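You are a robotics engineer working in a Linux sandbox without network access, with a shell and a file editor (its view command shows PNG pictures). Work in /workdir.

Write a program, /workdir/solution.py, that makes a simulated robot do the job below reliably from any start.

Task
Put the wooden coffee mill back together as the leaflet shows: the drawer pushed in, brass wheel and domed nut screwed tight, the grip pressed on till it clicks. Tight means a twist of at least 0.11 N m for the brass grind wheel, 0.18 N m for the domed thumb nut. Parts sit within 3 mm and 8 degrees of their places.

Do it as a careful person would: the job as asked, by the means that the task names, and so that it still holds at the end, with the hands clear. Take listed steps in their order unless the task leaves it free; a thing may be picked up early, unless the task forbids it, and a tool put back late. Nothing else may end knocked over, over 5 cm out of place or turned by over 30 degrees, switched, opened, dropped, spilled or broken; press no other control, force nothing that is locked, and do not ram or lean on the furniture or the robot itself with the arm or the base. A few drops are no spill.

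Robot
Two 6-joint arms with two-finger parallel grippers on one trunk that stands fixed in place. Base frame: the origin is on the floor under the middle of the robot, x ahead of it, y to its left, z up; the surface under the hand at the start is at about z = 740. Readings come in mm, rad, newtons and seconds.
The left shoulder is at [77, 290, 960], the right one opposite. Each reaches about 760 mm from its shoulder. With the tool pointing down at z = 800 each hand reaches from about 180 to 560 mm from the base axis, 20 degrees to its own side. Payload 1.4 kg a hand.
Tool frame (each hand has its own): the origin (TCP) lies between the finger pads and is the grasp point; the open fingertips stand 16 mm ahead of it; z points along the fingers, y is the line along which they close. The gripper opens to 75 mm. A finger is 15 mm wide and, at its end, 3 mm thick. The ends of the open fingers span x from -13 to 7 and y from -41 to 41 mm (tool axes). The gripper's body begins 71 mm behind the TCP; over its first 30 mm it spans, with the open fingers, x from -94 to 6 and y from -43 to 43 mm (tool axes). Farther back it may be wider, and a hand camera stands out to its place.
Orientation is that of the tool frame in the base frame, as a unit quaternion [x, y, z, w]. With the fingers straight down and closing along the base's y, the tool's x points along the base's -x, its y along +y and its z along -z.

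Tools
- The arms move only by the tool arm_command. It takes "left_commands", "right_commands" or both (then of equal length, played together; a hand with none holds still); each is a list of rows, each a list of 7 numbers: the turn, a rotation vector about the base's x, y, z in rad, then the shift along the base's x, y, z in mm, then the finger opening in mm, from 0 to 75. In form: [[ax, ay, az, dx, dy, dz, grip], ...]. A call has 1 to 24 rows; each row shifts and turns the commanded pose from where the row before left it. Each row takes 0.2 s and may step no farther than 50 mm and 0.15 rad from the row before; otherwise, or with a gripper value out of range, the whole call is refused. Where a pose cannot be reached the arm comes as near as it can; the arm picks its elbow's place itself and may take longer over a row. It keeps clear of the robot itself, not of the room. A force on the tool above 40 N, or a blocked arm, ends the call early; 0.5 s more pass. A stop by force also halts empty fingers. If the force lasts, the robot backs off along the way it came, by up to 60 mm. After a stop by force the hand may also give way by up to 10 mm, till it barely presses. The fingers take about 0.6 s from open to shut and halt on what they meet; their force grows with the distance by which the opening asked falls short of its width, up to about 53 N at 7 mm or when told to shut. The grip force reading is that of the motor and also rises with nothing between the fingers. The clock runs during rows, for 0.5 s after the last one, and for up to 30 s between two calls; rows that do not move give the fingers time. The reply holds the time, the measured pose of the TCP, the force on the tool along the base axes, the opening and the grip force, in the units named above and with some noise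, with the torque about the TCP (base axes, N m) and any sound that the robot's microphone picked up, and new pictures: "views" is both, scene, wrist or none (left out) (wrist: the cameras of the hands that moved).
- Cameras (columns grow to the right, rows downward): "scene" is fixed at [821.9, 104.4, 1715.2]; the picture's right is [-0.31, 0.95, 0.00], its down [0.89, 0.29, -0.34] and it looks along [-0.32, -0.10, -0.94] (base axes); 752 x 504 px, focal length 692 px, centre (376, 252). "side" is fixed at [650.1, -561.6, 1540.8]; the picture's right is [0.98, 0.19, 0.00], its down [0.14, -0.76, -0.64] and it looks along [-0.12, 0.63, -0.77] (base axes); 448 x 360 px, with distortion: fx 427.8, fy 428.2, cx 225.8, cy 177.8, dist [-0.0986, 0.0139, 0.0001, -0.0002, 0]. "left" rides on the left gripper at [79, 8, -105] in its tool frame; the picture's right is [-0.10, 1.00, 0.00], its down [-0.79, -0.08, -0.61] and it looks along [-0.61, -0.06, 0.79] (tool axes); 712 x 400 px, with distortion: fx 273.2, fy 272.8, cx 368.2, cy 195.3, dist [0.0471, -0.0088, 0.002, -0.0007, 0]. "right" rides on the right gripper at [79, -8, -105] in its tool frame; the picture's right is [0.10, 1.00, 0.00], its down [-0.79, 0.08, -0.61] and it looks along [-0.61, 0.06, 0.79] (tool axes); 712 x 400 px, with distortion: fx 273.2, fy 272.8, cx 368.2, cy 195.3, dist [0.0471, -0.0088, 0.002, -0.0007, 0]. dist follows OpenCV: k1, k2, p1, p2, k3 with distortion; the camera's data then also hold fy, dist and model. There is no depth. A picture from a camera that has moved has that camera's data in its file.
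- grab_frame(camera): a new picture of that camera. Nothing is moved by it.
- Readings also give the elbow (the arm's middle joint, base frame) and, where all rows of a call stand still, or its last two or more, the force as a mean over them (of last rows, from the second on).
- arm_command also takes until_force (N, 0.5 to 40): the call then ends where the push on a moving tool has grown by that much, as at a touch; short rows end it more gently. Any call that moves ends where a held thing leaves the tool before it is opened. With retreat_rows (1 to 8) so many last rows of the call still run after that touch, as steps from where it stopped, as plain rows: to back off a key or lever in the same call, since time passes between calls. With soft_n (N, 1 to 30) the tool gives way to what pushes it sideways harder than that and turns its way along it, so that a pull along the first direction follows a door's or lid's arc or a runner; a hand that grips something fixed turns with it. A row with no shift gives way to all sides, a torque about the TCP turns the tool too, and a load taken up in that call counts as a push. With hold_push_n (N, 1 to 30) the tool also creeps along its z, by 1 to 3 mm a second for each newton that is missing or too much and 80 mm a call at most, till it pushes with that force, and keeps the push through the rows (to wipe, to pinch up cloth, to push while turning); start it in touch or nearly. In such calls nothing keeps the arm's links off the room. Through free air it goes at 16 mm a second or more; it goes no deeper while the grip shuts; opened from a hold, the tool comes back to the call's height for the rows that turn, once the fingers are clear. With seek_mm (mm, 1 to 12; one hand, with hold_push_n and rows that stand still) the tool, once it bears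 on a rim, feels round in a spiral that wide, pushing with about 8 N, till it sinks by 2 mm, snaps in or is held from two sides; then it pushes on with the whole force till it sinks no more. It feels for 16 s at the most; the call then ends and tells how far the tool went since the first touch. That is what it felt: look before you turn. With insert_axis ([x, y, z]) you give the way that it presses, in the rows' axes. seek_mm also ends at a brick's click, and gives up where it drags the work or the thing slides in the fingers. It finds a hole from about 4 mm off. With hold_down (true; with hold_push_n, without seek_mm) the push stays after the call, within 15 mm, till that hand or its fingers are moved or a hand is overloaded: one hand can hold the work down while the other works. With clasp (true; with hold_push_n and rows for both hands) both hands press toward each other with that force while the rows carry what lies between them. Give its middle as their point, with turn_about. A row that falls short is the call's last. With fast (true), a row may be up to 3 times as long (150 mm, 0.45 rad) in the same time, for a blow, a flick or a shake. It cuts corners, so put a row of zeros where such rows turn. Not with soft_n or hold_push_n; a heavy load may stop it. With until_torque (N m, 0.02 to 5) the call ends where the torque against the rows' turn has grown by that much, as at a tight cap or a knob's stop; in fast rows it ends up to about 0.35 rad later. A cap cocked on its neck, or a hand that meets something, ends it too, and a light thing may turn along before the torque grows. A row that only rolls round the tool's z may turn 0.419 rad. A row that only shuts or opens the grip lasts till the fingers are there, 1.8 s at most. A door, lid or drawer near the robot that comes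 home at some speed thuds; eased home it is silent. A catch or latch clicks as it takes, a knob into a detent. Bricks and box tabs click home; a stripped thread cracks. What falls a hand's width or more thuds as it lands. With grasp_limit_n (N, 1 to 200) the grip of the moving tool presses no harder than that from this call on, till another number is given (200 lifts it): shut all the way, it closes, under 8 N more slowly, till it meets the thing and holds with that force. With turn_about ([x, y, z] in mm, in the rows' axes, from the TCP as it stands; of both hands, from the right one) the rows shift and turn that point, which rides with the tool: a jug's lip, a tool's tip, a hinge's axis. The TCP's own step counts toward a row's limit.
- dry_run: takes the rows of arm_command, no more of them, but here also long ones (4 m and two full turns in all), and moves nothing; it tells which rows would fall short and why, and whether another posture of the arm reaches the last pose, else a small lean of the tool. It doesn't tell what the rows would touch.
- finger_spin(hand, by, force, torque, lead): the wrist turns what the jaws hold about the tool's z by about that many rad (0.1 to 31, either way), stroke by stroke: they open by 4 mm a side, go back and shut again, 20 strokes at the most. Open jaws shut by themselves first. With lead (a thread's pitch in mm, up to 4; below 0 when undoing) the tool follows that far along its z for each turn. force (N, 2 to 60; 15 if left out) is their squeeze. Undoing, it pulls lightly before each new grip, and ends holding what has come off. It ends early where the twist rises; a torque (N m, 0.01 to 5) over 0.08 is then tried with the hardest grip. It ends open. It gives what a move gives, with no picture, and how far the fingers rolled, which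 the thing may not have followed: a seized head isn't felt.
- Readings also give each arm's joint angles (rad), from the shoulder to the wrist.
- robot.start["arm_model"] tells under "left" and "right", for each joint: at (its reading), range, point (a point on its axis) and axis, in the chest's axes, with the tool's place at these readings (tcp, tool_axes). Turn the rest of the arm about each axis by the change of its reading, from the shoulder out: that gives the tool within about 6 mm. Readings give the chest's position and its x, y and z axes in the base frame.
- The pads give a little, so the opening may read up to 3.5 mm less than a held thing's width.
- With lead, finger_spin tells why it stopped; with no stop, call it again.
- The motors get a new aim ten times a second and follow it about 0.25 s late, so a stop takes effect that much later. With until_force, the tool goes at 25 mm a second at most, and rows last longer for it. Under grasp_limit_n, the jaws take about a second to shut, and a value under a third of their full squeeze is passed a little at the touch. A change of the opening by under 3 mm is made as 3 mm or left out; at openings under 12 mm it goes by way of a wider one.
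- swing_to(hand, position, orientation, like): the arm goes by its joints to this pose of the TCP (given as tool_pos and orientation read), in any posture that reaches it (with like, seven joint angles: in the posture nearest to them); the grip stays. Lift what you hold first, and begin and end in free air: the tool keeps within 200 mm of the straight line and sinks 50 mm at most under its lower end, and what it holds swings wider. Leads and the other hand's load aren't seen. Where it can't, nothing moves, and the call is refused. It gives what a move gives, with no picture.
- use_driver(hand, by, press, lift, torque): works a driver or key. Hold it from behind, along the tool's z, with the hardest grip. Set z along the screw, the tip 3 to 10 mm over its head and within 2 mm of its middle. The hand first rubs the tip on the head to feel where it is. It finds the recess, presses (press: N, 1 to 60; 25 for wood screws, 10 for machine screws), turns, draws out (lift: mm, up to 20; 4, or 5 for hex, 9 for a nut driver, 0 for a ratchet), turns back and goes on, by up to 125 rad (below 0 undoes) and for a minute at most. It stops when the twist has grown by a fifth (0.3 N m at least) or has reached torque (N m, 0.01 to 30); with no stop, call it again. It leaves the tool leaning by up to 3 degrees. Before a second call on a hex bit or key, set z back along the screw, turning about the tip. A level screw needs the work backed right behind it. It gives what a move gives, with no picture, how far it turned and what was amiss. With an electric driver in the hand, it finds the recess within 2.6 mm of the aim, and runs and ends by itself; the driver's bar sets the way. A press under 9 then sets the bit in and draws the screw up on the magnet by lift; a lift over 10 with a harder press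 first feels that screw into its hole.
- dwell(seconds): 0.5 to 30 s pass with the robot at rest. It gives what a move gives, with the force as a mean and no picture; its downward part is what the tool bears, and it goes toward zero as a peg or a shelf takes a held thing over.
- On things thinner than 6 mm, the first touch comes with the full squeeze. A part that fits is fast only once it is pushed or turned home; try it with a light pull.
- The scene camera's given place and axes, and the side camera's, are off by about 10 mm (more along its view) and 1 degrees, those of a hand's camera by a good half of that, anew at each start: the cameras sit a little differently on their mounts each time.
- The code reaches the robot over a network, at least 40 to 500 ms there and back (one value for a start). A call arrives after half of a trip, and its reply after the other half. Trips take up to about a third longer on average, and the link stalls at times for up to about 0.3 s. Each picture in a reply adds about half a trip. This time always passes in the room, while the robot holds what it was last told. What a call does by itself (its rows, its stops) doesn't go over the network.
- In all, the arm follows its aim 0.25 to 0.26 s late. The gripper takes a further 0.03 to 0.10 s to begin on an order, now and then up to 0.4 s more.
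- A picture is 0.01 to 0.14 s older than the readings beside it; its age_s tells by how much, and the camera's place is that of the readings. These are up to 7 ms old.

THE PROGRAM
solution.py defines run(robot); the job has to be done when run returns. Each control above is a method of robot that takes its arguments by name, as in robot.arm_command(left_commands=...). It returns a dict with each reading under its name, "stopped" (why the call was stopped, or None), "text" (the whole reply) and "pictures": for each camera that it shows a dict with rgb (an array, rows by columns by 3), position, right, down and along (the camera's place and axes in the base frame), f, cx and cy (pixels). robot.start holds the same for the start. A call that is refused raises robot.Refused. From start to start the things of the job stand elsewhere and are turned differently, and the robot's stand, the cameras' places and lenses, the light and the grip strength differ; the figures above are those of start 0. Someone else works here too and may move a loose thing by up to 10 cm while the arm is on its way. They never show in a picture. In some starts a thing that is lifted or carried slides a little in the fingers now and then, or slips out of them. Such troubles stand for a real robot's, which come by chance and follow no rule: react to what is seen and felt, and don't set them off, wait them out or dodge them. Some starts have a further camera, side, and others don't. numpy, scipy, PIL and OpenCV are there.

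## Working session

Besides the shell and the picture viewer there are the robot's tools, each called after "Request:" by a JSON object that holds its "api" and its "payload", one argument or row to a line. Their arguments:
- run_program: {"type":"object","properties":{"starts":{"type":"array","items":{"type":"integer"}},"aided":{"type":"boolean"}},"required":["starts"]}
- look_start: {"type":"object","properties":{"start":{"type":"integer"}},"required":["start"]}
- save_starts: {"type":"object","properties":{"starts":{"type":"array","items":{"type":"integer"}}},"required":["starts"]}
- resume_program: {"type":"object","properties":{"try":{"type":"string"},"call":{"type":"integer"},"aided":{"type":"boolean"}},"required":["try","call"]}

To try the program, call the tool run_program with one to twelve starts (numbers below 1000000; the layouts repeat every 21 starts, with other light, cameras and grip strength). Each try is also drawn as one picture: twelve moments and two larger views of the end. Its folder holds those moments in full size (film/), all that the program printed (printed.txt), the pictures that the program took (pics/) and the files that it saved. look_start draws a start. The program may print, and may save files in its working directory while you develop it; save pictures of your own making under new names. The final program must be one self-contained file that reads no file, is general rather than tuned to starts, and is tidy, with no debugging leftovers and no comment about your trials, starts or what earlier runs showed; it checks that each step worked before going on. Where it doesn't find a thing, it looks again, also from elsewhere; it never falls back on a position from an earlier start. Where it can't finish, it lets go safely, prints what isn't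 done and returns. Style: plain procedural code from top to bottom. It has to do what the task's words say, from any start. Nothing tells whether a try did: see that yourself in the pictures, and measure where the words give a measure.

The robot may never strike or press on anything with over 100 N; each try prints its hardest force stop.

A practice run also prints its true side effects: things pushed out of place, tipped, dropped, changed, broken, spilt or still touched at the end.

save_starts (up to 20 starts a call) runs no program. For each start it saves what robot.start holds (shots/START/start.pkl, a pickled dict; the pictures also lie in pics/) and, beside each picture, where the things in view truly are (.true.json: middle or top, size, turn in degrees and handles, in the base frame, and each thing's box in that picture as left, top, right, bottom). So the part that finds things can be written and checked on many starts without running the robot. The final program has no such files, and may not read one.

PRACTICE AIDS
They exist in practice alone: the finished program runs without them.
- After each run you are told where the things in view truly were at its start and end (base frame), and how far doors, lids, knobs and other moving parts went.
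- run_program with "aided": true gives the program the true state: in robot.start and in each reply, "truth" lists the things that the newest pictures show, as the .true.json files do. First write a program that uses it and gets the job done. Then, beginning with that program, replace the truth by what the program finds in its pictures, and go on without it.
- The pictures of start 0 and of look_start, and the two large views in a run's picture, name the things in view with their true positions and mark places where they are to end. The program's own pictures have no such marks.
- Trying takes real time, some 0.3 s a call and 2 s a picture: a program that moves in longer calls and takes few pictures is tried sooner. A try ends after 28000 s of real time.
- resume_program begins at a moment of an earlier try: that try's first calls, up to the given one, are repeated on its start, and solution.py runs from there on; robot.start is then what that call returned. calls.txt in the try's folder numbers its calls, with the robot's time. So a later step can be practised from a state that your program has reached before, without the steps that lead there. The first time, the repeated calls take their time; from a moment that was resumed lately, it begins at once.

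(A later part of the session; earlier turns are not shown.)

```bash
cd /workdir/dev; cat p/6_handle.py
```

```text
# ---------------------------------------------------------------- choosing grasps

CORNER = np.array([5.0, 0.0, 15.0])  # the lowest point of leaning fingers, in the tool's axes
# Per thing: where that corner takes it, and its width there. The mill is taken by its collar, the drawer by front and knob.
GRASP = {MILL: 86.5 * UP, DRAWER: np.array([2, -14.6, 17.5]), CONE: 15.5 * UP, BURR: 8 * UP, SLEEVE: 7 * UP, HOPPER: 41 * UP,
         WHEEL: 3 * UP, LOCK: 2 * UP, CRANK: 8.5 * UP, NUT: 3 * UP, GRIP: 19 * UP}
WIDTH = {MILL: 57, DRAWER: 29, CONE: 18, BURR: 44, SLEEVE: 16, HOPPER: 20, WHEEL: 31, LOCK: 24, CRANK: 22, NUT: 26, GRIP: 29}
RIM, RIM_WIDTH, STEEPEST = np.array([-13, -3.65, 28]), 7.3, 56 * DEGREE  # fingers that lean farther take the drawer by its front's rim
# Per part: where it can be pinched however it lies, how wide it is there, and the turns that set the jaws' line there.
ACROSS, ENDWISE = np.outer(np.arange(0, 360, 30) * DEGREE, UP), np.outer([90, -90], [DEGREE, 0, 0])
PINCHES = {DRAWER: [((0, 20, 16), 52, ACROSS[3::6]), ((0, -14.6, 20.5), 29, ACROSS[::6]), ((0, 40, 16.3), 33, ENDWISE)],
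           HOPPER: [(8 * UP, 52, ACROSS), (45 * UP, 20, ACROSS)],
           CONE: [(21 * UP, 18, ACROSS), (3 * UP, 30, ACROSS), (13 * UP, 26, ENDWISE)],
           CRANK: [(12.5 * UP, 22, ACROSS), (5 * UP, 22, ACROSS[::6]), (8 * UP, 16, ENDWISE),
                   (THROW + 4 * UP, 18, ACROSS), (THROW / 2 + 4 * UP, 13, ACROSS[::6])],
           **{name: [(height * UP, WIDTH[name], ACROSS), (length / 2 * UP, length, ENDWISE)] for name, height, length in
              ((BURR, 10, 20), (SLEEVE, 12, 22), (WHEEL, 7, 12), (LOCK, 5, 8), (NUT, 8, 21.5), (GRIP, 26, 37))}}
PAD_POINTS = ((2, 12), (-6, 12), (-2, 8), (-4, 2))  # x and z in the tool's axes
DRAWER_WAY = ((94, 0), (70, 0), (46, 0), (94, 35), (46, 32))  # how far out and how high the held drawer comes
FLUSH = 1.8  # a drawer that stands out by less is home
# Per part: how high its foot stands on the mill when it is just set on, and when it is home.
SET_ON = {CONE: 85.0, BURR: 85.0, SLEEVE: 111.0, HOPPER: 91.0, WHEEL: 151.0, LOCK: 153.4, CRANK: 161.5, NUT: 183.0, GRIP: 173.0}
HOME = {**SET_ON, WHEEL: 141.0, NUT: 177.0, GRIP: 169.0}
CAUGHT = 4.0  # a part that is seen so much too high has caught on an edge
SPINDLE_TOP, PIN_TOP, GRIP_HEIGHT = 190.0, 183.5, 37.2
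THREAD_PITCH = {WHEEL: 1.5, NUT: 1.0}
TWIST = {WHEEL: 0.2, NUT: 0.28}  # N m
HEADINGS, PITCHES = np.meshgrid(np.arange(0, 360, 5) * DEGREE, np.arange(25, 62, 3) * DEGREE)
STANDING = np.r_[8, 8, 0.3, 1e-3, 1e-3, 0.1]
NEARBY = np.r_[2.5, 2.5, 1.5, 1e-3, 1e-3, 0.04]
IN_HAND = np.r_[3, 3, 3, np.full(3, 3 * DEGREE)]
REACHES = (6, 5, 4, 3, 2, 1.5, 1.2)
LEAST_SHARE, FAIR_SHARE, GOOD_SHARE = 0.28, 0.45, 0.56  # of an outline, that has to lie on edges
CRANK_DROOP = pose_of(spin([0, 3.5 * DEGREE, 0]))  # till the nut holds it level
CRANK_LEAD = 4.5 * DEGREE  # the nut drags the crank round by about so much


def note_pose(name, pose):
    """Notes where a thing is; what is mounted goes along with the mill."""
    for rider in MOUNTED * (name == MILL):
        WORLD[rider] = pose @ np.linalg.inv(WORLD[MILL]) @ WORLD[rider]
    WORLD[name] = pose


def forget(name):
    WORLD.pop(name, None)
    if name in MOUNTED:
        MOUNTED.remove(name)


def note_seen(views, name, pose):
    """Notes where pictures from above show a thing; the hopper's spokes alone tell how it is turned."""
    note_pose(name, best_turn(views[:3], SPOKES, pose) if name == HOPPER else pose)


def axle_for(name):
    return PIN if name == GRIP else SPINDLE


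def turn_of(name):
    return yaw_of(np.linalg.inv(WORLD[MILL]) @ WORLD[name])


def seat_pose(name, height, turn=0.0):
    """A part's pose at some height over its seat, turned from the way the mill stands."""
    x, y = WORLD.get(axle_for(name), WORLD[MILL] @ upright(THROW))[:2, 3]
    return upright([x, y, WORLD[MILL][2, 3] + height], yaw_of(WORLD[MILL]) + turn)


def drawer_pose(mill, out, lift=0.0):
    """The drawer's pose when it is drawn out of a mill by so much."""
    return mill @ upright([0, -44.5 - out, 14 + lift])


def height_of(name):
    return WORLD[name][2, 3] - WORLD[MILL][2, 3]


def off_axis(name):
    return np.linalg.norm((WORLD[name] - seat_pose(name, 0))[:2, 3])


def tip_for(name):
    return PIN_TOP if name == GRIP else SPINDLE_TOP


def heading_of(tool):
    return np.arctan2(-tool[0, 1], tool[1, 1])


def grasp_pose(name, pose, heading, pitch):
    """The tool's pose for taking a part that stands at this pose, with the heading counted from the part's own."""
    point = np.where(np.expand_dims(pitch, -1) > STEEPEST, RIM, GRASP[name]) if name == DRAWER else GRASP[name]
    tool = tool_pose(apply(pose, point), yaw_of(pose) + heading, pitch) @ upright(-CORNER)
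    if name in (MILL, DRAWER):
        return tool
    # Steep pads lie mostly ahead of their corner, flat ones behind it; a round part belongs in their middle.
    return shifted(tool, np.expand_dims(-5 / np.tan(2 * pitch), -1) * level(yaw_of(pose) + heading))


def tool_for(hand, pose):
    """The tool's pose that puts the held part at this pose."""
    return pose @ np.linalg.inv(ARM[hand]["load"][1])


def ease_of(hand, name, pose, lifts=(0, 40), but=()):
    """For each pitch and heading, how well the hand holds a thing at this pose and at some heights above it.

    It is about 140 with room all round, 100 with next to none, and below 0 where it cannot be done.
    """
    suits = {MILL: PITCHES > 46 * DEGREE, DRAWER: HEADINGS == 0, HOPPER: abs(np.sin(HEADINGS)) < 0.55}.get(name, PITCHES > 0)
    tools = grasp_pose(name, pose, HEADINGS[suits], PITCHES[suits])
    balls, solids = hand_balls(WIDTH[name] + 14), solids_but(name, *but)
    room = np.min([room_for(hand, shifted(tools, lift * UP), balls, solids, False) for lift in lifts], axis=0)
    links = link_joints(hand, tools)
    ease = np.full(HEADINGS.shape, -1000.0)
    ease[suits] = (92 + 4 * np.minimum(room, 2) + 3 * np.minimum(room, 6) + np.minimum(room, 20) - 900 * (room < -2.5)
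                   + 0.03 * SIDE[hand] * pose[1, 3] - 8 * (links[:, 4] ** 2 + links[:, 5] ** 2) - 60 * (PITCHES[suits] - 0.72) ** 2)
    return ease - 30 * np.sin(HEADINGS) ** 2 * (name == HOPPER)


def can_take(name, *but):
    """Whether a part stands so that a hand can take it in the usual way, were it not for some other things."""
    return lean_of(WORLD[name]) < 0.3 and max(ease_of(hand, name, WORLD[name], but=but).max() for hand in SIDE) > 0


def choose_grasp(name, placing, turns):
    """The best way to take a thing and put it where each hand has the given ease, turned by one of some steps of heading.

    Returns how good it is, the hand, its pose for taking the thing, and the turn.
    """
    choices = []
    for hand in placing:
        taking = ease_of(hand, name, WORLD[name])
        ease = np.array([np.minimum(taking, goal) + 0.2 * np.maximum(taking, goal) for goal in
                         (np.roll(placing[hand], -turn, axis=1) for turn in turns)]) / 1.2
        turn, row, column = np.unravel_index(ease.argmax(), ease.shape)
        tool = grasp_pose(name, WORLD[name], HEADINGS[row, column], PITCHES[row, column])
        choices.append((ease.max(), hand, tool, HEADINGS[0, turns[turn]]))
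    return max(choices, key=lambda choice: choice[0])


def grasp_for_seat(name):
    placing = {hand: ease_of(hand, name, seat_pose(name, SET_ON[name]), (0, tip_for(name) + 22 - SET_ON[name])) for hand in SIDE}
    if name in TWIST:
        placing = {hand: np.min([np.roll(ease, step, axis=1) for step in range(15)], axis=0) for hand, ease in placing.items()}
    return choose_grasp(name, placing, {CRANK: [0], HOPPER: [0, 36]}.get(name, range(72)))


def loose_things():
    return [name for name in WORLD if name not in (MILL, LEAFLET, *MOUNTED)]


def footprint(name):
    """Points along the foot of a thing's outline, in its own axes."""
    points = SHAPES[name]["points"] * [1, 1, 0] + 6 * UP
    return points[np.unique(points // 8 @ [1, 99, 0], return_index=True)[1]]


def free_spot(name, needed):
    """A place on the table, away from the needed balls, to which a hand can bring a thing: that grasp and the thing's pose there."""
    spots = grid(340, 20) + [540, 0, TABLE]
    spots = spots[abs(spots[:, 0] - 540) < 150]
    turned = upright(np.zeros(3), 20 * DEGREE if name == DRAWER else yaw_of(WORLD[name]))
    needed = needed[needed[:, 2] - needed[:, 3] < TABLE + 65]
    room = np.minimum(distance_to(solids_but(name), spots[:, None] + apply(turned, footprint(name))).min(1),
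                      (distance_to(solids_of(name, turned), needed[:, :3] - spots[:, None]) - needed[:, 3]).min(1, initial=99) + 15)
    effort = np.linalg.norm(spots - WORLD[name][:3, 3], axis=1) + abs(spots[:, 0] - 560)
    merit = np.minimum(room, 60) - 0.1 * effort - 1000 * (room < 25)
    choices = []
    for k in np.argsort(-merit)[:60:2]:
        pose = shifted(turned, spots[k])
        if merit[k] > -500 and sum(choice[0] > 0 for choice in choices) < 4:
            placing = {hand: ease_of(hand, name, pose) for hand in SIDE}
            worth, hand, tool, turn = choose_grasp(name, placing, range(72) if name in ROUND else [0])
            worth += 0.3 * merit[k] + 0.5 * min(placing[hand].max() - 135, 0)
            choices.append((worth, hand, tool, pose @ upright(np.zeros(3), turn)))
    if not choices or max(choice[0] for choice in choices) < 0:
        raise Trouble(f"there is no free place for the {name}")
    return max(choices, key=lambda choice: choice[0])[1:]


def pinches_of(name):
    """All ways to hold a part: tool poses in its own axes, in rows of pitches, each row's width and how awkward each way is."""
    pitches, points = np.arange(5, 360, 10) * DEGREE, SHAPES[name]["points"][::3]
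    rows = [(pose_of(spin(turn), middle) @ tool_pose(np.zeros(3), 0, pitches) @ upright([-x, 0, -z]), width, 0.3 * z)
            for middle, width, turns in PINCHES[name] for turn in turns for x, z in PAD_POINTS]
    holds, widths, costs = (np.array(values) for values in zip(*rows))
    costs = np.repeat(costs[:, None], len(pitches), 1)
    for row, width, cost in zip(holds, widths, costs):
        x, y, z = np.moveaxis((points - row[:, None, :3, 3]) @ row[:, :3, :3], -1, 0)
        aside, back = abs(y) - width / 2, 16.5 - z
        within_hand = (back > 0) & (x < 7.5) & (x > -10 - 0.73 * back) & (aside < 10 + 0.3 * back)
        cost[(within_hand & ((aside > 1.2) | (back > 74))).any(1)] = np.inf
    return holds, widths, costs


def costs_at(hand, name, poses, pinches):
    """How awkward each way to hold a part is at some poses that have the same side down: for taking it, and for putting it there."""
    (holds, widths, costs), solids = pinches, solids_but(name)
    first, putting = poses[0] @ holds, np.full((len(poses),) + costs.shape, np.inf, np.float32)
    lowest = np.zeros(costs.shape)
    for width in np.unique(widths):
        balls, rows = hand_balls(width + 14), widths == width
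        lowest[rows] = (first[rows][..., 2, :3] @ balls[:, :3].T + first[rows][..., 2, 3:] - balls[:, 3]).min(-1) - TABLE
        usable = rows[:, None] & np.isfinite(costs) & (lowest > -3) & (first[..., 2, 2] < -0.4)
        tools = poses[:, None] @ holds[usable]
        room = room_for(hand, tools @ upright(-40 * UP), balls, solids, False)
        room[room > -2] = np.minimum(room[room > -2], room_for(hand, tools[room > -2], balls, solids, False))
        awkward = (costs[usable] + 0.3 * np.maximum(12 - room, 0) ** 2 + 30 * abs(first[usable, 2, 1])
                   + 25 * np.maximum(link_joints(hand, tools)[..., 2] - 2.2, 0))
        putting[:, usable] = np.where(room > -2, awkward, np.inf)
    return np.where(lowest > 1, putting, np.inf), putting


def resting_places(name):
    """For each side of a part but its top: poses with that side down at the freest places of the table."""
    spots = np.r_[grid(320, 40) + [520, 0, TABLE], [apply(WORLD[name], middle_of(name))]] * [1, 1, 0]
    spots = spots[abs(spots[:, 0] - 540) < 110]
    radius = np.linalg.norm(SHAPES[name]["points"] - middle_of(name), axis=1).max()
    room = distance_to(solids_but(name), spots + (TABLE + 6) * UP) - radius
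    merit, chosen = np.minimum(room, 60) - 0.05 * np.linalg.norm(spots - WORLD[name][:3, 3], axis=1), []
    for _ in range(10):
        chosen.append(spots[merit.argmax()])
        merit -= 0.5 * np.maximum(90 - np.linalg.norm(spots - chosen[-1], axis=1), 0)
    turned = upright(np.array(chosen)[:, None], np.arange(0, 360, 20) * DEGREE).reshape(-1, 4, 4)
    places = [turned @ resting(name, upright(-middle_of(name)), down) for down in downs_of(name, 4) if down[2] < 0.9]
    points = SHAPES[name]["points"][::7]
    return [poses[[distance_to(solids_but(name), apply(pose, points)).min() > 12 for pose in poses]] for poses in places]


def plan_regrasp(name):
    """The first of one or two moves that stand a part up at a handy place: the hand, its pose, the width and where the part goes.

    The hand turns the part by changing its pitch, and may let it go a little askew, to tip the rest of the way by itself.
    """
    pinches, places, askew = pinches_of(name), resting_places(name), range(-2, 3)
    if not all(len(poses) for poses in places):
        return ()
    costs = {hand: [costs_at(hand, name, poses, pinches) for poses in places] for hand in SIDE}
    wanted = {DRAWER: 20 * DEGREE, CRANK: yaw_of(WORLD[MILL])}.get(name, yaw_of(places[0]))
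    standing = 60 * np.maximum(abs(wrapped(yaw_of(places[0]) - wanted)) - 0.4, 0)
    finishing = {hand: (costs[hand][0][1] + standing[:, None, None]).min(0) for hand in SIDE}
    finishing = {hand: np.min([np.roll(cost, step, 1) + 4 * step ** 2 for step in askew], axis=0) for hand, cost in finishing.items()}
    best = (np.inf,)
    for hand in SIDE:
        taking = costs_at(hand, name, WORLD[name][None], pinches)[0][0]
        for side, poses in enumerate(places):
            onward = 80 + np.min([(costs[other][side][0] + finishing[other]).min((1, 2)) for other in SIDE], axis=0)
            onward = onward if side else np.minimum(onward, standing)
            for step in askew:
                total = np.roll(taking, step, 1) + costs[hand][side][1] + onward[:, None, None]
                place, row, pitch = np.unravel_index(total.argmin(), total.shape)
                if total.min() + 4 * step ** 2 < best[0]:
                    taken = pinches[0][row, (pitch - step) % 36]
                    pose = touching(name, poses[place] @ pinches[0][row, pitch] @ np.linalg.inv(taken))
                    best = (total.min() + 4 * step ** 2, hand, WORLD[name] @ taken, pinches[1][row], pose)
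    return best[1:]


def plan_fetch(name):
    """A move that fetches a part from beyond the usual reach: the hand, its pose, the width and where the part goes.

    With tilted jaws the fingers can lean farther out before the hand's camera comes down on the table.
    """
    middle, width, _ = PINCHES[name][0]
    points, solids, balls = apply(WORLD[name], SHAPES[name]["points"][::5]), solids_but(name), hand_balls(width + 14)
    headings, pitches, rolls = np.meshgrid(*(np.arange(*span) * DEGREE for span in ((-60, 61, 4), (48, 72, 1.5), (-45, 46, 7.5))))
    tools = tool_pose(np.zeros(3), headings, pitches) @ upright(np.zeros(3), rolls) @ upright([-3, 0, -12])
    lowest = (tools[..., 2, :3] @ balls[:, :3].T + tools[..., 2, 3:] - balls[:, 3]).min(-1)
    tools = shifted(tools, apply(WORLD[name], middle) * [1, 1, 0] + (TABLE + 2 - lowest)[..., None] * UP)
    tools = tools[TABLE + 3 + (width + 7) * abs(tools[..., 2, 1]) < points[:, 2].max()]
    best, farther = (0,), shifted(tools, tools[:, :3, 2] * [3, 3, 0])
    for hand in SIDE:
        room = np.min([room_for(hand, tools @ upright(back * UP), balls, solids, False) for back in (0, -40)]
                      + [room_for(hand, farther, balls, solids_of(name, WORLD[name]), False)], axis=0)
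        merit = 5 * np.minimum(room, 4) - 60 * abs(tools[:, 2, 1]) - 1000 * (room < 0.5)
        for k in np.argsort(-merit)[:3]:
            shifts = np.multiply.outer([35, 60], level(heading_of(tools[k]) + np.arange(120, 241, 30) * DEGREE)).reshape(-1, 3)
            reached = room_for(hand, shifted(tools[k], shifts), balls, solids, False) > 0
            for shift in shifts[reached & (distance_to(solids, points + shifts[:, None]).min(1) > 15) & (merit[k] + 140 > best[0])]:
                pose = shifted(WORLD[name], shift)
                worth = merit[k] + max(ease_of(hand, name, pose).max(), 60)
                if worth > best[0]:
                    best = (worth, hand, tools[k], width, pose)
    return best[1:]


def swept_by_mill(goal):
    """Points that the mill's foot, and the knob of a drawer that is in, pass on the way to a new pose."""
    foot = footprint(MILL)
    foot = np.r_[foot[abs(foot[:, :2]).max(1) > 60], np.array([[-10, -74, 25], [10, -74, 25]])[:2 * (DRAWER in MOUNTED)]]
    return np.concatenate([apply(pose, foot) for pose in between(WORLD[MILL], goal, 7)[2:]])


def knob_push(mill, solids):
    """The best way for the right hand to push the drawer home with the back of a finger: its room and its last pose."""
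    headings, pitches = (values.ravel() for values in np.meshgrid(np.arange(-5, 41, 4) * DEGREE, np.arange(26, 60, 4) * DEGREE))
    tools = tool_pose(apply(drawer_pose(mill, 0), [2, -31.5, 17]), yaw_of(mill) + headings, pitches) @ upright(-CORNER)
    room = np.min([room_for("right", shifted(tools, lift * UP - out * mill[:3, 1]), hand_balls(0), solids, False)
                   for out, lift in ((0, 0), (60, 0), (60, 30))], axis=0)
    best = (np.minimum(room, 12) - 4 * abs(headings)).argmax()
    return room[best], tools[best]


def plan_drawer():
    """A pose of the mill in which the right hand can put the drawer in, the balls of room that this needs, and what lies in them."""
    start, loose = WORLD[MILL], loose_things()
    fixed, pitches = KEEP_OUT + solids_of(LEAFLET, WORLD[LEAFLET]), PITCHES[2:11, 0]
    taking = ease_of("right", DRAWER, WORLD[DRAWER], but=(MILL, SPINDLE))[2:11, 0]
    moves = np.array([[x, y, 0, 0, 0, turn * DEGREE]
                      for x in range(-45, 61, 15) for y in range(-45, 46, 15) for turn in range(0, -76, -8)])
    efforts = 0.15 * np.linalg.norm(moves[:, :2], axis=1) + 15 * abs(moves[:, 5]) + 12 * moves.any(1)
    best = (np.inf, None, None, None)
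    for move, effort in zip(moves[efforts.argsort()], np.sort(efforts)):
        if effort > best[0]:
            break
        mill = nudged(start, move)
        tools = np.array([grasp_pose(DRAWER, drawer_pose(mill, out, lift), 0, pitches) for out, lift in DRAWER_WAY])
        if (range_left("right", link_joints("right", tools)) < 0.06).any(0).all():
            continue
        swept = swept_by_mill(mill)
        if move.any() and distance_to(fixed, swept).min() < 6:
            continue
        solids, balls = fixed + solids_of(MILL, mill) + solids_of(SPINDLE, mill), hand_balls(WIDTH[DRAWER] + 12)
        room = room_for("right", tools, balls, solids, False).min(0)
        push_room, push = knob_push(mill, solids)
        if min(room.max(), push_room) < 3:
            continue
        body = np.concatenate([apply(drawer_pose(mill, out), footprint(DRAWER) - 8 * UP) for out in (60, 100)])
        pushing = np.array([shifted(push, -out * mill[:3, 1]) for out in (0, 50)])
        shared = np.r_[np.c_[body, np.full(len(body), 4.0)], np.c_[swept, np.full(len(swept), 2.0)][:len(swept) * move.any()]]
        for k in np.where(room > 3)[0]:
            centres, radii = arm_balls("right", link_joints("right", np.r_[tools[:3, k], pushing]), balls)
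            needed = np.r_[shared, np.c_[centres.reshape(-1, 3), np.tile(radii, 5)]]
            gaps = {name: (distance_to(solids_of(name, WORLD[name]), part[:, :3]) - part[:, 3]).min(initial=99)
                    for name, part in ((name, needed if name != DRAWER else shared[len(body):]) for name in loose)}
            way = [name for name in loose if gaps[name] < 4 or name == DRAWER and taking[k] < 88]
            nearest = min((gaps[name] for name in loose if name not in way), default=99)
            cost = effort + 60 * len(way) + 2 * max(12 - min(room[k], push_room), 0) + max(12 - nearest, 0)
            if cost < best[0]:
                best = (cost, mill, needed, way)
    if best[1] is None:
        raise Trouble("the mill cannot be turned so that the drawer goes in")
    return best[1:]


def ease_in_turn(name, mill):
    """How well a part can be taken and set on when its turn has come, with the mill at some pose."""
    known = dict(WORLD)
    note_pose(MILL, mill)
    for earlier in PARTS[1:PARTS.index(name)]:
        WORLD[earlier] = seat_pose(earlier, HOME[earlier])
    ease = grasp_for_seat(name)[0]
    WORLD.clear()
    WORLD.update(known)
    return ease


def plan_rest(first):
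    """A pose of the mill, near its first one, in which even the hardest part is easy to take and to set on."""
    now, away = WORLD[MILL], step_between(first, WORLD[MILL])
    moves = np.array([[x, y, 0, 0, 0, turn * DEGREE] for x, y, _ in grid(30, 15) if np.hypot(x, y) < 35 for turn in (0, -16, 16)])
    efforts = 4 + 0.1 * np.linalg.norm(moves[:, :2], axis=1) + 8 * abs(moves[:, 5])
    choices = [(0, now)] * bool(np.hypot(*away[:2]) < 40 and abs(away[5]) < 22 * DEGREE)
    choices += [(efforts[k], nudged(first, moves[k])) for k in efforts.argsort()]
    eases, best = {name: 0 for name in loose_things() if can_take(name, MILL, SPINDLE, *PARTS)}, (-np.inf, now)
    for effort, mill in choices:
        if effort and distance_to(solids_but(MILL, *MOUNTED), swept_by_mill(mill)).min() < 5:
            continue
        merit = 112 - effort
        for name in sorted(eases, key=eases.get):
            if merit > best[0]:
                eases[name] = ease_in_turn(name, mill)
                merit = min(merit, eases[name] - effort)
        if merit > best[0]:
            best = (merit, mill)
    return best[1]
```

```bash
cd /workdir/dev; cat p/9_act.py
```

```text
# ---------------------------------------------------------------- taking and putting down

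def refit(views, spreads, reaches=REACHES, least=LEAST_SHARE):
    """Updates the poses of some things from pictures, if enough of each outline is found; returns whether it was."""
    poses, quality, _ = fit(views, {name: WORLD[name] for name in spreads}, spreads, reaches)
    if min(share for share, _ in quality.values()) < least:
        return False
    for name, pose in poses.items():
        note_pose(name, pose)
    return True


def confirm(views, name):
    """Makes sure by pictures that a thing rests on the table, within a finger's width of where it should."""
    known = resting(name, WORLD[name])
    turns = np.zeros(1) if spins_freely(name, known) else np.arange(-21, 22, 3) * DEGREE
    searched, _ = best_place(views, name, swung(known, apply(known, middle_of(name)), turns), grid(10.5, 1.5))
    (stayed, (stayed_share, _)), (moved, (moved_share, _)) = (
        [result[name] for result in fit(views, {name: pose}, {name: NEARBY}, REACHES)[:2]] for pose in (known, searched))
    pose, share = (moved, moved_share) if moved_share > stayed_share + 0.12 else (stayed, stayed_share)
    if share < (LEAST_SHARE if name == MILL else FAIR_SHARE if lean_of(known) > 0.3 else GOOD_SHARE):
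        if name != MILL:
            forget(name)
        raise Trouble(f"the {name} is not where it was")
    note_seen(views, name, pose)


def look_at(hand, name):
    """Confirms a part below the hand, from higher up if something hides it."""
    views = [look(hand)]
    if len(seen_edges(views[0], name, WORLD[name], WORLD)) < 0.6 * len(seen_edges(views[0], name, WORLD[name], {})):
        low = tool_now(hand)
        glide(hand, shifted(low, 50 * UP), rest=2)
        views.append(look(hand))
        glide(hand, low)
    confirm(views, name)


def width_for(name, tool):
    return RIM_WIDTH if name == DRAWER and -tool[2, 2] < np.cos(STEEPEST) else WIDTH[name]


def shut_on(hand, name, width):
    send(hand, [], 0, rest=2, grasp_limit_n=200)
    if not max(width - 6, 3) < gap_of(hand) < width + 2 + 35 * abs(tool_now(hand)[2, 1]):
        raise Trouble(f"the fingers have missed the {name}")


def take(hand, name, tool, width, back=UP):
    """Picks a part off the table, after a close look at it; the hand comes to it from some way back."""
    hold = np.linalg.inv(tool) @ WORLD[name]
    travel(hand, shifted(tool, 40 * back), opening=width + 14, rest=2)
    look_at(hand, name)
    tool = WORLD[name] @ np.linalg.inv(hold)
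    if room_for(hand, tool, hand_balls(width + 14), solids_but(name)) < -3.5:
        raise Trouble(f"the {name} cannot be taken that way")
    glide(hand, shifted(tool, 4 * back), 10)
    glide(hand, tool, 3)
    if not settle(hand, tool, 1.0, 1.0, 4) and np.linalg.norm(step_between(tool_now(hand), tool)[:3]) > 4:
        raise Trouble(f"the fingers do not get down to the {name}")
    shut_on(hand, name, width)
    ARM[hand].update(load=(name, np.linalg.inv(tool_now(hand)) @ WORLD[name]), held=min(gap_of(hand), width), origin=WORLD[name])
    glide(hand, shifted(tool, 40 * UP), 12)


def let_go(hand, away):
    """Opens the fingers and draws them away from what they held."""
    ARM[hand]["load"] = None
    send(hand, [], max(gap_of(hand), ARM[hand]["held"]) + 12)
    glide(hand, shifted(tool_now(hand), away), 14)


def put_down(hand, pose):
    """Puts the held part on the table."""
    name = ARM[hand]["load"][0]
    travel(hand, tool_for(hand, shifted(pose, 40 * UP)), 20)
    glide(hand, tool_for(hand, shifted(pose, 7 * UP)), 8)
    glide(hand, tool_for(hand, shifted(pose, -1.5 * UP)), 3)
    let_go(hand, 40 * (UP if name == DRAWER else -tool_now(hand)[:3, 2]))
    look_at(hand, name)


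def is_handy(name):
    """Whether a part stands so that it can be taken in the usual way and, once the drawer is in, be set on."""
    if DRAWER in MOUNTED:
        return can_take(name) and grasp_for_seat(name)[0] > 0
    return can_take(name, MILL, SPINDLE)


def clear_round(name):
    """Moves the nearest other part away from one that no hand can take."""
    middle = apply(WORLD[name], middle_of(name))
    gaps = {other: distance_to(solids_of(other, WORLD[other]), middle) for other in loose_things() if other != name}
    near = [other for other in sorted(gaps, key=gaps.get) if gaps[other] < 110 and is_handy(other)]
    if not near:
        raise Trouble(f"no hand can take the {name} as it lies")
    move_aside(near[0], np.r_[middle, 130][None])


def stand_up(name):
    """Brings a part that has fallen over, or lies out of reach, to stand at a handy place."""
    for _ in range(7):
        if is_handy(name):
            return
        move = plan_regrasp(name) or plan_fetch(name)
        if move:
            hand, tool, width, pose = move
            take(hand, name, tool, width, -tool[:3, 2])
            put_down(hand, pose)
            park(hand)
        else:
            clear_round(name)
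    raise Trouble(f"the {name} does not come to stand")


def move_aside(name, needed):
    stand_up(name)
    hand, tool, pose = free_spot(name, needed)
    take(hand, name, tool, width_for(name, tool))
    put_down(hand, pose)
    park(hand)


def mill_is_at(goal):
    move = step_between(WORLD[MILL], goal)
    return np.hypot(*move[:2]) < 6 and abs(move[5]) < 3 * DEGREE


def shift_mill(goal):
    """Takes the mill by its collar and slides it to a new pose, so gently that the drawer is not shaken out."""
    choices, flat, solids = [], PITCHES > 46 * DEGREE, solids_but(MILL, *MOUNTED)
    tools = np.array([grasp_pose(MILL, pose, HEADINGS[flat], PITCHES[flat]) for pose in (WORLD[MILL], goal)])
    for hand in SIDE:
        room = np.min([room_for(hand, shifted(tools, lift * UP), hand_balls(72), solids, False) for lift in (0, 30)], axis=(0, 1))
        bends = (link_joints(hand, tools)[..., 4:] ** 2).sum((0, 2))
        merit = np.minimum(room, 25) - 8 * bends + 75 * tools[0, :, 2, 0] - 1000 * (room < 3)
        choices.append((merit.max(), hand, tools[0, merit.argmax()]))
    merit, hand, tool = max(choices, key=lambda choice: choice[0])
    if merit < -500:
        raise Trouble("no hand can slide the mill")
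    hold = np.linalg.inv(tool) @ WORLD[MILL]
    travel(hand, shifted(tool, 25 * UP - 45 * level(heading_of(tool))), opening=75, rest=2)
    confirm([look(hand)], MILL)
    tool = WORLD[MILL] @ np.linalg.inv(hold)
    glide(hand, shifted(tool, 12 * UP))
    glide(hand, tool, 3)
    settle(hand, tool, 1.0, 0.8, 4)
    shut_on(hand, MILL, WIDTH[MILL])
    for _ in range(3):
        hold = np.linalg.inv(tool_now(hand)) @ WORLD[MILL]
        if mill_is_at(goal) or room_for(hand, goal @ np.linalg.inv(hold), hand_balls(72), solids) < 3:
            break
        move = step_between(WORLD[MILL], goal) * [1, 1, 0, 0, 0, 55]
        drag = move / np.linalg.norm(move) * [5, 5, 0, 0, 0, 0.33]
        follow(hand, between(tool_now(hand), goal @ np.linalg.inv(hold)), 1.5, push=drag + np.r_[4 * UP, 0, 0, 0])
        glide(hand, tool_now(hand), rest=2)
        note_pose(MILL, tool_now(hand) @ hold)
        confirm([look(hand)], MILL)
    glide(hand, shifted(tool_now(hand), 12 * UP), 5, opening=75)
    glide(hand, shifted(tool_now(hand), 18 * UP - 45 * level(heading_of(tool_now(hand)))), rest=2)
    confirm([look(hand)], MILL)
    park(hand)


# ---------------------------------------------------------------- the drawer

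def drawn_out():
    return (np.linalg.inv(WORLD[DRAWER]) @ drawer_pose(WORLD[MILL], 0))[1, 3]


def inspect_drawer():
    """Finds from the side and from above where the mill is, and the drawer in the fingers; returns whether it did."""
    views = [look("right"), {**look("scene"), "slack": SCENE_SLACK / 6}]
    if not refit(views, {MILL: NEARBY, DRAWER: IN_HAND}):
        return False
    ARM["right"]["load"] = DRAWER, np.linalg.inv(tool_now("right")) @ WORLD[DRAWER]
    return True


def insert_drawer():
    """Takes the drawer with the right hand, rests its back on the mill's foot and slides it half way in."""
    pitches = PITCHES[PITCHES[:, 0] < STEEPEST, 0]
    tools = np.array([grasp_pose(DRAWER, drawer_pose(WORLD[MILL], out, lift), 0, pitches) for out, lift in DRAWER_WAY])
    room = room_for("right", tools, hand_balls(WIDTH[DRAWER] + 12), solids_but(DRAWER), False).min(0)
    ease = np.minimum(ease_of("right", DRAWER, WORLD[DRAWER])[:len(pitches), 0], 100 + 3 * np.minimum(room, 12) - 1000 * (room < 0))
    if ease.max() < 0:
        raise Trouble("there is no room to put the drawer in")
    take("right", DRAWER, grasp_pose(DRAWER, WORLD[DRAWER], 0, pitches[ease.argmax()]), WIDTH[DRAWER])
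    travel("right", tool_for("right", drawer_pose(WORLD[MILL], 98, 35)), 20)
    # The wrist yields so that a push swings the drawer's back outward: it finds the slot best from the near side.
    for aside in (-1, -2.5, -4, 0.5):
        glide("right", tool_for("right", drawer_pose(WORLD[MILL], 98, 12)), 6, rest=2)
        if not inspect_drawer():
            raise Trouble("the drawer and its slot are not seen")
        slot = WORLD[MILL] @ upright([aside, 0, 0])
        settle("right", tool_for("right", drawer_pose(slot, 91, 6)), 1.5, 2.0, 2)
        settle("right", tool_for("right", drawer_pose(slot, 89, 2)), 0.8, 1.2, 4)
        for out in (78, 62, 46):
            glide("right", tool_for("right", drawer_pose(slot if out > 70 else WORLD[MILL], out, 2)), 4)
            if drawn_out() > out + 7:
                break
        if inspect_drawer() and drawn_out() < 54:
            let_go("right", 32 * UP)
            MOUNTED.append(DRAWER)
            return
        glide("right", tool_for("right", drawer_pose(WORLD[MILL], 96, 3)), 6)
    raise Trouble("the drawer does not go into its slot")


def measure_drawer(view, farthest):
    """Finds in a picture how far the drawer stands out of the mill."""
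    confirm([view], MILL)
    drawer, _ = best_place([view], DRAWER, [drawer_pose(WORLD[MILL], 0)], np.arange(0, farthest, 0.5)[:, None] * -WORLD[MILL][:3, 1])
    level_spread = np.r_[2.5, 2.5, 0.1, 1e-3, 1e-3, 0.02]
    poses = fit([view], {MILL: WORLD[MILL], DRAWER: drawer}, {MILL: level_spread, DRAWER: level_spread}, (4, 3, 2, 1.5, 1.2, 1))[0]
    WORLD[DRAWER] = drawer_pose(WORLD[MILL], (np.linalg.inv(poses[DRAWER]) @ drawer_pose(poses[MILL], 0))[1, 3])


def push_drawer_home():
    """Pushes the knob with the back of a finger till the drawer is flush."""
    for beyond in (8, 13, 18):
        room, tool = knob_push(WORLD[MILL], solids_but(DRAWER))
        if room < -3:
            raise Trouble("there is no room to push the drawer home")
        outward = -WORLD[MILL][:3, 1]
        start = shifted(tool, (drawn_out() + 9) * outward)
        travel("right", shifted(start, 30 * UP), opening=0, grasp_limit_n=10)
        glide("right", start, 6)
        settle("right", start, 1.5, 2.0, 3)
        glide("right", shifted(tool, -beyond * outward), 4)
        glide("right", shifted(tool, 14 * outward), 6)
        glide("right", shifted(tool, 14 * outward + 30 * UP), 10, rest=2)
        measure_drawer(look("right"), 55)
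        if drawn_out() < FLUSH:
            return
    raise Trouble("the drawer does not go home")


# ---------------------------------------------------------------- setting parts on

def both_views(hand):
    """Pictures of both hand cameras, in the frame of this hand."""
    return [look(hand), {**look(OTHER[hand]), "slack": 3 * POSE_SLACK}]


def likeliest(views, name, starts, spread):
    """Fits a thing from where it should be and from further starts, and takes the pose that the pictures bear out best."""
    known, choices = WORLD[name], []
    for start in [known, *starts]:
        poses, quality, _ = fit(views, {name: start}, {name: spread}, (3, 2, 1.5, 1.2))
        choices.append((quality[name][0] - 0.012 * np.linalg.norm(step_between(known, poses[name])[:3]), poses[name]))
    WORLD[name] = max(choices, key=lambda choice: choice[0])[1]


def likely_holds(views, name):
    """Poses of a held part that the pictures suggest. The jaws keep it near their middle, but it may have slid along them."""
    ahead = upright(np.zeros(3), heading_of(views[0]["tool"]))
    ways = WORLD[name] @ upright(np.zeros(3), np.arange(-6, 7, 3) * DEGREE if name == CRANK else np.zeros(1))
    cells = [apply(ahead, grid(1, 1, np.arange(-9, 5, 1.5)) + [along, aside, 0])
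             for along in range(-9, 10, 3) for aside in (-1.5, 1.5)]
    return [pose for pose, _ in sorted((best_place(views, name, ways, cell) for cell in cells), key=lambda start: -start[1])[:9]]


def aligned_on_mill(views):
    """Finds the mill in the pictures of both hands; returns their views, held fast where they agree on it."""
    starts, fits = (WORLD[MILL], best_place(views[:1], MILL, [WORLD[MILL]], grid(6, 1.5))[0]), []
    for start in starts:
        poses, quality, cameras = fit(views, {MILL: start}, {MILL: NEARBY}, REACHES[:3] + REACHES)
        fits.append((quality[MILL][0], poses[MILL], cameras))
    share, pose, cameras = max(fits, key=lambda result: result[0])
    if share < LEAST_SHARE:
        raise Trouble("the mill is not where it was")
    note_pose(MILL, pose)
    return [placed_view({**view, "slack": POSE_SLACK / 10}, camera) for view, camera in zip(views, cameras)]


def inspect_hold(hand):
    """Finds, with both hand cameras, how the held part sits in the fingers and where its seat is."""
    name = ARM[hand]["load"][0]
    views, axle = aligned_on_mill(both_views(hand)), axle_for(name)
    likeliest(views, name, likely_holds(views, name), IN_HAND)
    if not refit(views, {name: IN_HAND}, (2, 1.5, 1.2), FAIR_SHARE):
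        raise Trouble(f"the {name} is not seen in the fingers")
    ARM[hand]["load"] = name, np.linalg.inv(tool_now(hand)) @ WORLD[name]
    if height_of(name) > tip_for(name):
        likeliest(views, axle, shifted(WORLD[axle], grid(2.4, 1.2)[::2]), NEARBY * [1, 1, 0.3, 1, 1, 1])


def feel_in(hand, name, turn, radius):
    """Moves a part that has caught on an edge round in a circle, with a light push."""
    tool, share = tool_for(hand, seat_pose(name, height_of(name) - 8, turn)), np.linspace(0, 1, 40)
    widths = radius * np.minimum(1, 5 * np.minimum(share, 1 - share))
    follow(hand, shifted(tool, widths[:, None] * level(3 * np.pi * share)), 2.5)


def lower(hand, name, turn):
    """Lets the held part down over the spindle or the pin, as far as it goes; returns whether it is set on."""
    tip, floor = tip_for(name), SET_ON[name]
    heights = np.r_[tip + 1.5, np.arange(tip - 6, floor, -10), floor - 2]
    for height in heights[heights < height_of(name)]:
        glide(hand, tool_for(hand, seat_pose(name, height, turn)), 4)
        for radius in (2.5, 4, 5.5):
            if height_of(name) > height + 4.5:
                feel_in(hand, name, turn, radius)
        if height_of(name) > height + 4.5 or off_axis(name) > 4.5:
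            return False
    return height_of(name) < floor + 3


def lift_off(hand, name, over):
    """Lifts the held part straight up, till it is over the tip of the spindle or the pin."""
    glide(hand, shifted(tool_now(hand), max(tip_for(name) + over - height_of(name), 1) * UP), 6)


def set_on(hand, name, turn):
    """Carries the held part to the mill and sets it on, with the other hand's camera watching."""
    tip = tip_for(name)
    travel(hand, tool_for(hand, seat_pose(name, tip + 28, turn)), 20)
    glide(hand, tool_for(hand, seat_pose(name, tip + 13, turn)), 6)
    watch(OTHER[hand], seat_pose(name, tip - 15)[:3, 3], tip - 15 - HOME[name], heading_of(tool_now(hand)))
    for _ in range(5):
        inspect_hold(hand)
        if off_axis(name) > 7:
            lift_off(hand, name, 8)
        if height_of(name) > tip + 1:
            settle(hand, tool_for(hand, seat_pose(name, tip + 7, turn)), 1.0, 2.0, 3)
        if lower(hand, name, turn):
            return
        glide(hand, shifted(tool_now(hand), 9 * UP), 4)
    raise Trouble(f"the {name} does not go on")


def rise_from(hand, name):
    """Lets go of a part on the mill, lifts the fingers over the spindle and looks how the part sits."""
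    let_go(hand, max(WORLD[MILL][2, 3] + 205 - apply(tool_now(hand), CORNER)[2], 28) * UP)
    find_seated(both_views(hand), name)


def find_seated(views, name, least=LEAST_SHARE):
    """Finds how high a part sits on the spindle or the pin, and how it is turned."""
    refit(views, {MILL: NEARBY})
    pose = seat_pose(name, HOME[name], turn_of(name))
    if name == CRANK:
        pose = best_turn(views, CRANK, pose if NUT in MOUNTED else pose @ CRANK_DROOP)
    highest = max(height_of(name), SET_ON[name]) + 4
    WORLD[name] = best_place(views, name, [pose], np.arange(-2, highest - HOME[name])[:, None] * UP)[0]
    if not refit(views, {MILL: NEARBY, name: np.r_[0.7, 0.7, 2, DEGREE, DEGREE, 3 * DEGREE]}, (4, 3, 2, 1.5, 1.2), least):
        forget(name)
        raise Trouble(f"the {name} is not seen on the mill")
    note_seen(views, name, WORLD[name])


def leave_on(hand, name, turn):
    """Lets go of a part that is set on; takes it again if it has caught on an edge or, not being round, points the wrong way."""
    MOUNTED.append(name)
    for tries_left in (2, 1, 0):
        tool = tool_now(hand)
        rise_from(hand, name)
        miss, caught = wrapped(turn - turn_of(name)) * (name not in ROUND), height_of(name) > SET_ON[name] + CAUGHT
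        if not tries_left or not caught and abs(miss) < 2.2 * DEGREE:
            return
        glide(hand, shifted(tool, 6 * UP), 10)
        glide(hand, tool, 3)
        settle(hand, tool, 2.0, 2.0, 3)
        shut_on(hand, name, WIDTH[name])
        ARM[hand]["load"] = name, np.linalg.inv(tool_now(hand)) @ WORLD[name]
        tool = swung(tool_now(hand), WORLD[SPINDLE][:3, 3], miss)
        glide(hand, tool, 3)
        settle(hand, tool, 2.0, 3.0, 2)
        if caught:
            lower(hand, name, turn_of(name))


def look_at_seat(name):
    """Looks from two sides whether a part is on the mill, and how it sits there."""
    for hand in SIDE:
        watch(hand, seat_pose(name, HOME[name] + 25)[:3, 3], 25, 45 * DEGREE * SIDE[hand])
    WORLD.setdefault(name, seat_pose(name, tip_for(name)))
    if name not in MOUNTED:
        MOUNTED.append(name)
    find_seated(both_views("right"), name, 0.5)
    for hand in SIDE:
        park(hand)


# ---------------------------------------------------------------- screwing and pressing

def stroke(name, headings, pitch):
    """Tool poses round a part on the spindle, from one heading in the room to another."""
    return grasp_pose(name, seat_pose(name, height_of(name) + 1), np.linspace(*headings, 30) - yaw_of(WORLD[MILL]), pitch)


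def widest_stroke(name):
    """The hand that best turns a part on the spindle, its pitch and the two headings between which it does."""
    seat, choices = seat_pose(name, HOME[name] + 1), []
    for hand in SIDE:
        cramped = range_left(hand, link_joints(hand, grasp_pose(name, seat, HEADINGS, PITCHES))) < 0.15
        easy = ease_of(hand, name, seat, (0, 12, 45)) - 1000 * cramped
        for steps in range(8, 22):
            span = np.min([np.roll(easy, step, axis=1) for step in range(steps + 1)], axis=0) - 100 * abs(PITCHES - 0.6) + 4 * steps
            row, column = np.unravel_index(span.argmax(), span.shape)
            first = wrapped(HEADINGS[row, column] + yaw_of(WORLD[MILL]))
            choices.append((span.max(), hand, PITCHES[row, column], first, first - steps * HEADINGS[0, 1]))
    if max(choices)[0] < 0:
        raise Trouble(f"no hand has room to turn the {name}")
    return max(choices)[1:]


def twist(hand, name):
    """Turns the gripped part slowly with the hardest grip; returns whether its twist stopped the hand."""
    shut_on(hand, name, WIDTH[name])
    aims = [swung(ARM[hand]["aim"], WORLD[SPINDLE][:3, 3], -step * DEGREE) for step in range(1, 21)]
    return "torque" in str(send(hand, aims, until_torque=TWIST[name]))


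def start_thread(hand):
    """Gives the held part its first turn on the thread, with a light push."""
    park(OTHER[hand])
    turning = np.array([swung(tool_now(hand), WORLD[SPINDLE][:3, 3], angle) for angle in np.linspace(0, -65 * DEGREE, 20)])
    follow(hand, turning, push=np.r_[-2 * UP, 0, 0, 0])
    ARM[hand]["load"] = None


def screw_down(name):
    """Runs a part down its thread with a grip that slips, and tightens it till it has stopped the hand twice in a row."""
    hand, pitch, first, last = widest_stroke(name)
    park(OTHER[hand])
    travel(hand, shifted(stroke(name, (first, last), pitch)[15], 42 * UP), opening=WIDTH[name] + 12, rest=2)
    find_seated([look(hand)], name)
    glide(hand, stroke(name, (first, last), pitch)[15], 8)
    stops = 0
    for _ in range(60):
        follow(hand, stroke(name, (heading_of(tool_now(hand)), first), pitch), opening=WIDTH[name] + 12)
        near = height_of(name) < HOME[name] + 1.5
        # Fingers that slide far round a tight part climb off it.
        end = max(first - (20 if stops else 40) * DEGREE, last + 22 * DEGREE) if near else last
        follow(hand, stroke(name, (first, end), pitch), opening=0, grasp_limit_n=9)
        if gap_of(hand) < WIDTH[name] - 6:
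            raise Trouble(f"the fingers have slid off the {name}")
        stops = stops + 1 if near and twist(hand, name) else 0
        if stops == 2:
            break
        WORLD[name] = seat_pose(name, max(height_of(name) - THREAD_PITCH[name] * (first - end) / (2 * np.pi), HOME[name]))
    rise_from(hand, name)
    if stops < 2:
        raise Trouble(f"the {name} does not get tight")
    if name == NUT:
        find_seated(both_views(hand) + [look("scene")], CRANK, 0)


def press_grip():
    """Presses on the grip with shut fingers, harder and harder, till it clicks."""
    top = WORLD[GRIP][:3, 3] * [1, 1, 0] + (WORLD[MILL][2, 3] + HOME[GRIP] + GRIP_HEIGHT + 2) * UP
    tools, choices = tool_pose(top, HEADINGS, PITCHES - 15 * DEGREE) @ upright(-CORNER), []
    for hand in SIDE:
        links, pressing = link_joints(hand, tools), aims_for(hand, tools, np.r_[-30 * UP, 0, 0, 0])
        room = room_for(hand, tools, hand_balls(0), solids_but(GRIP), False)
        left = np.minimum(range_left(hand, links), np.minimum(pressing - JOINT_LOW, JOINT_HIGH - pressing).min(-1))
        merit = np.minimum(room, 15) + 100 * np.minimum(left, 0.25) - 40 * PITCHES - 30 * links[..., 4] ** 2 - 1000 * (room < 3)
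        choices.append((merit.max(), hand, tools[np.unravel_index(merit.argmax(), merit.shape)]))
    _, hand, tool = max(choices, key=lambda choice: choice[0])
    park(OTHER[hand])
    travel(hand, shifted(tool, 25 * UP), opening=0, grasp_limit_n=10)
    glide(hand, shifted(tool, 5 * UP), 5)
    settle(hand, shifted(tool, 4 * UP), 0.8, 1.5, 3)
    glide(hand, tool, 3)
    LINK["heard"] = ""
    for force in (4, 9, 13, 16, 18, 20, 22, 24, 0):
        if not (force and clicked()):
            aims = np.linspace(unchain(hand, ARM[hand]["aim"]), aims_for(hand, tool, np.r_[-force * UP, 0, 0, 0]), 12)
            send(hand, paced(hand, aims, 6 if force else 15), rest=2)
    glide(hand, shifted(tool, 25 * UP), rest=2)
    if not clicked():
        raise Trouble("the grip does not click")
    find_seated(both_views(hand), GRIP)


def clicked():
    return "snap" in LINK["heard"] or "click" in LINK["heard"]
```

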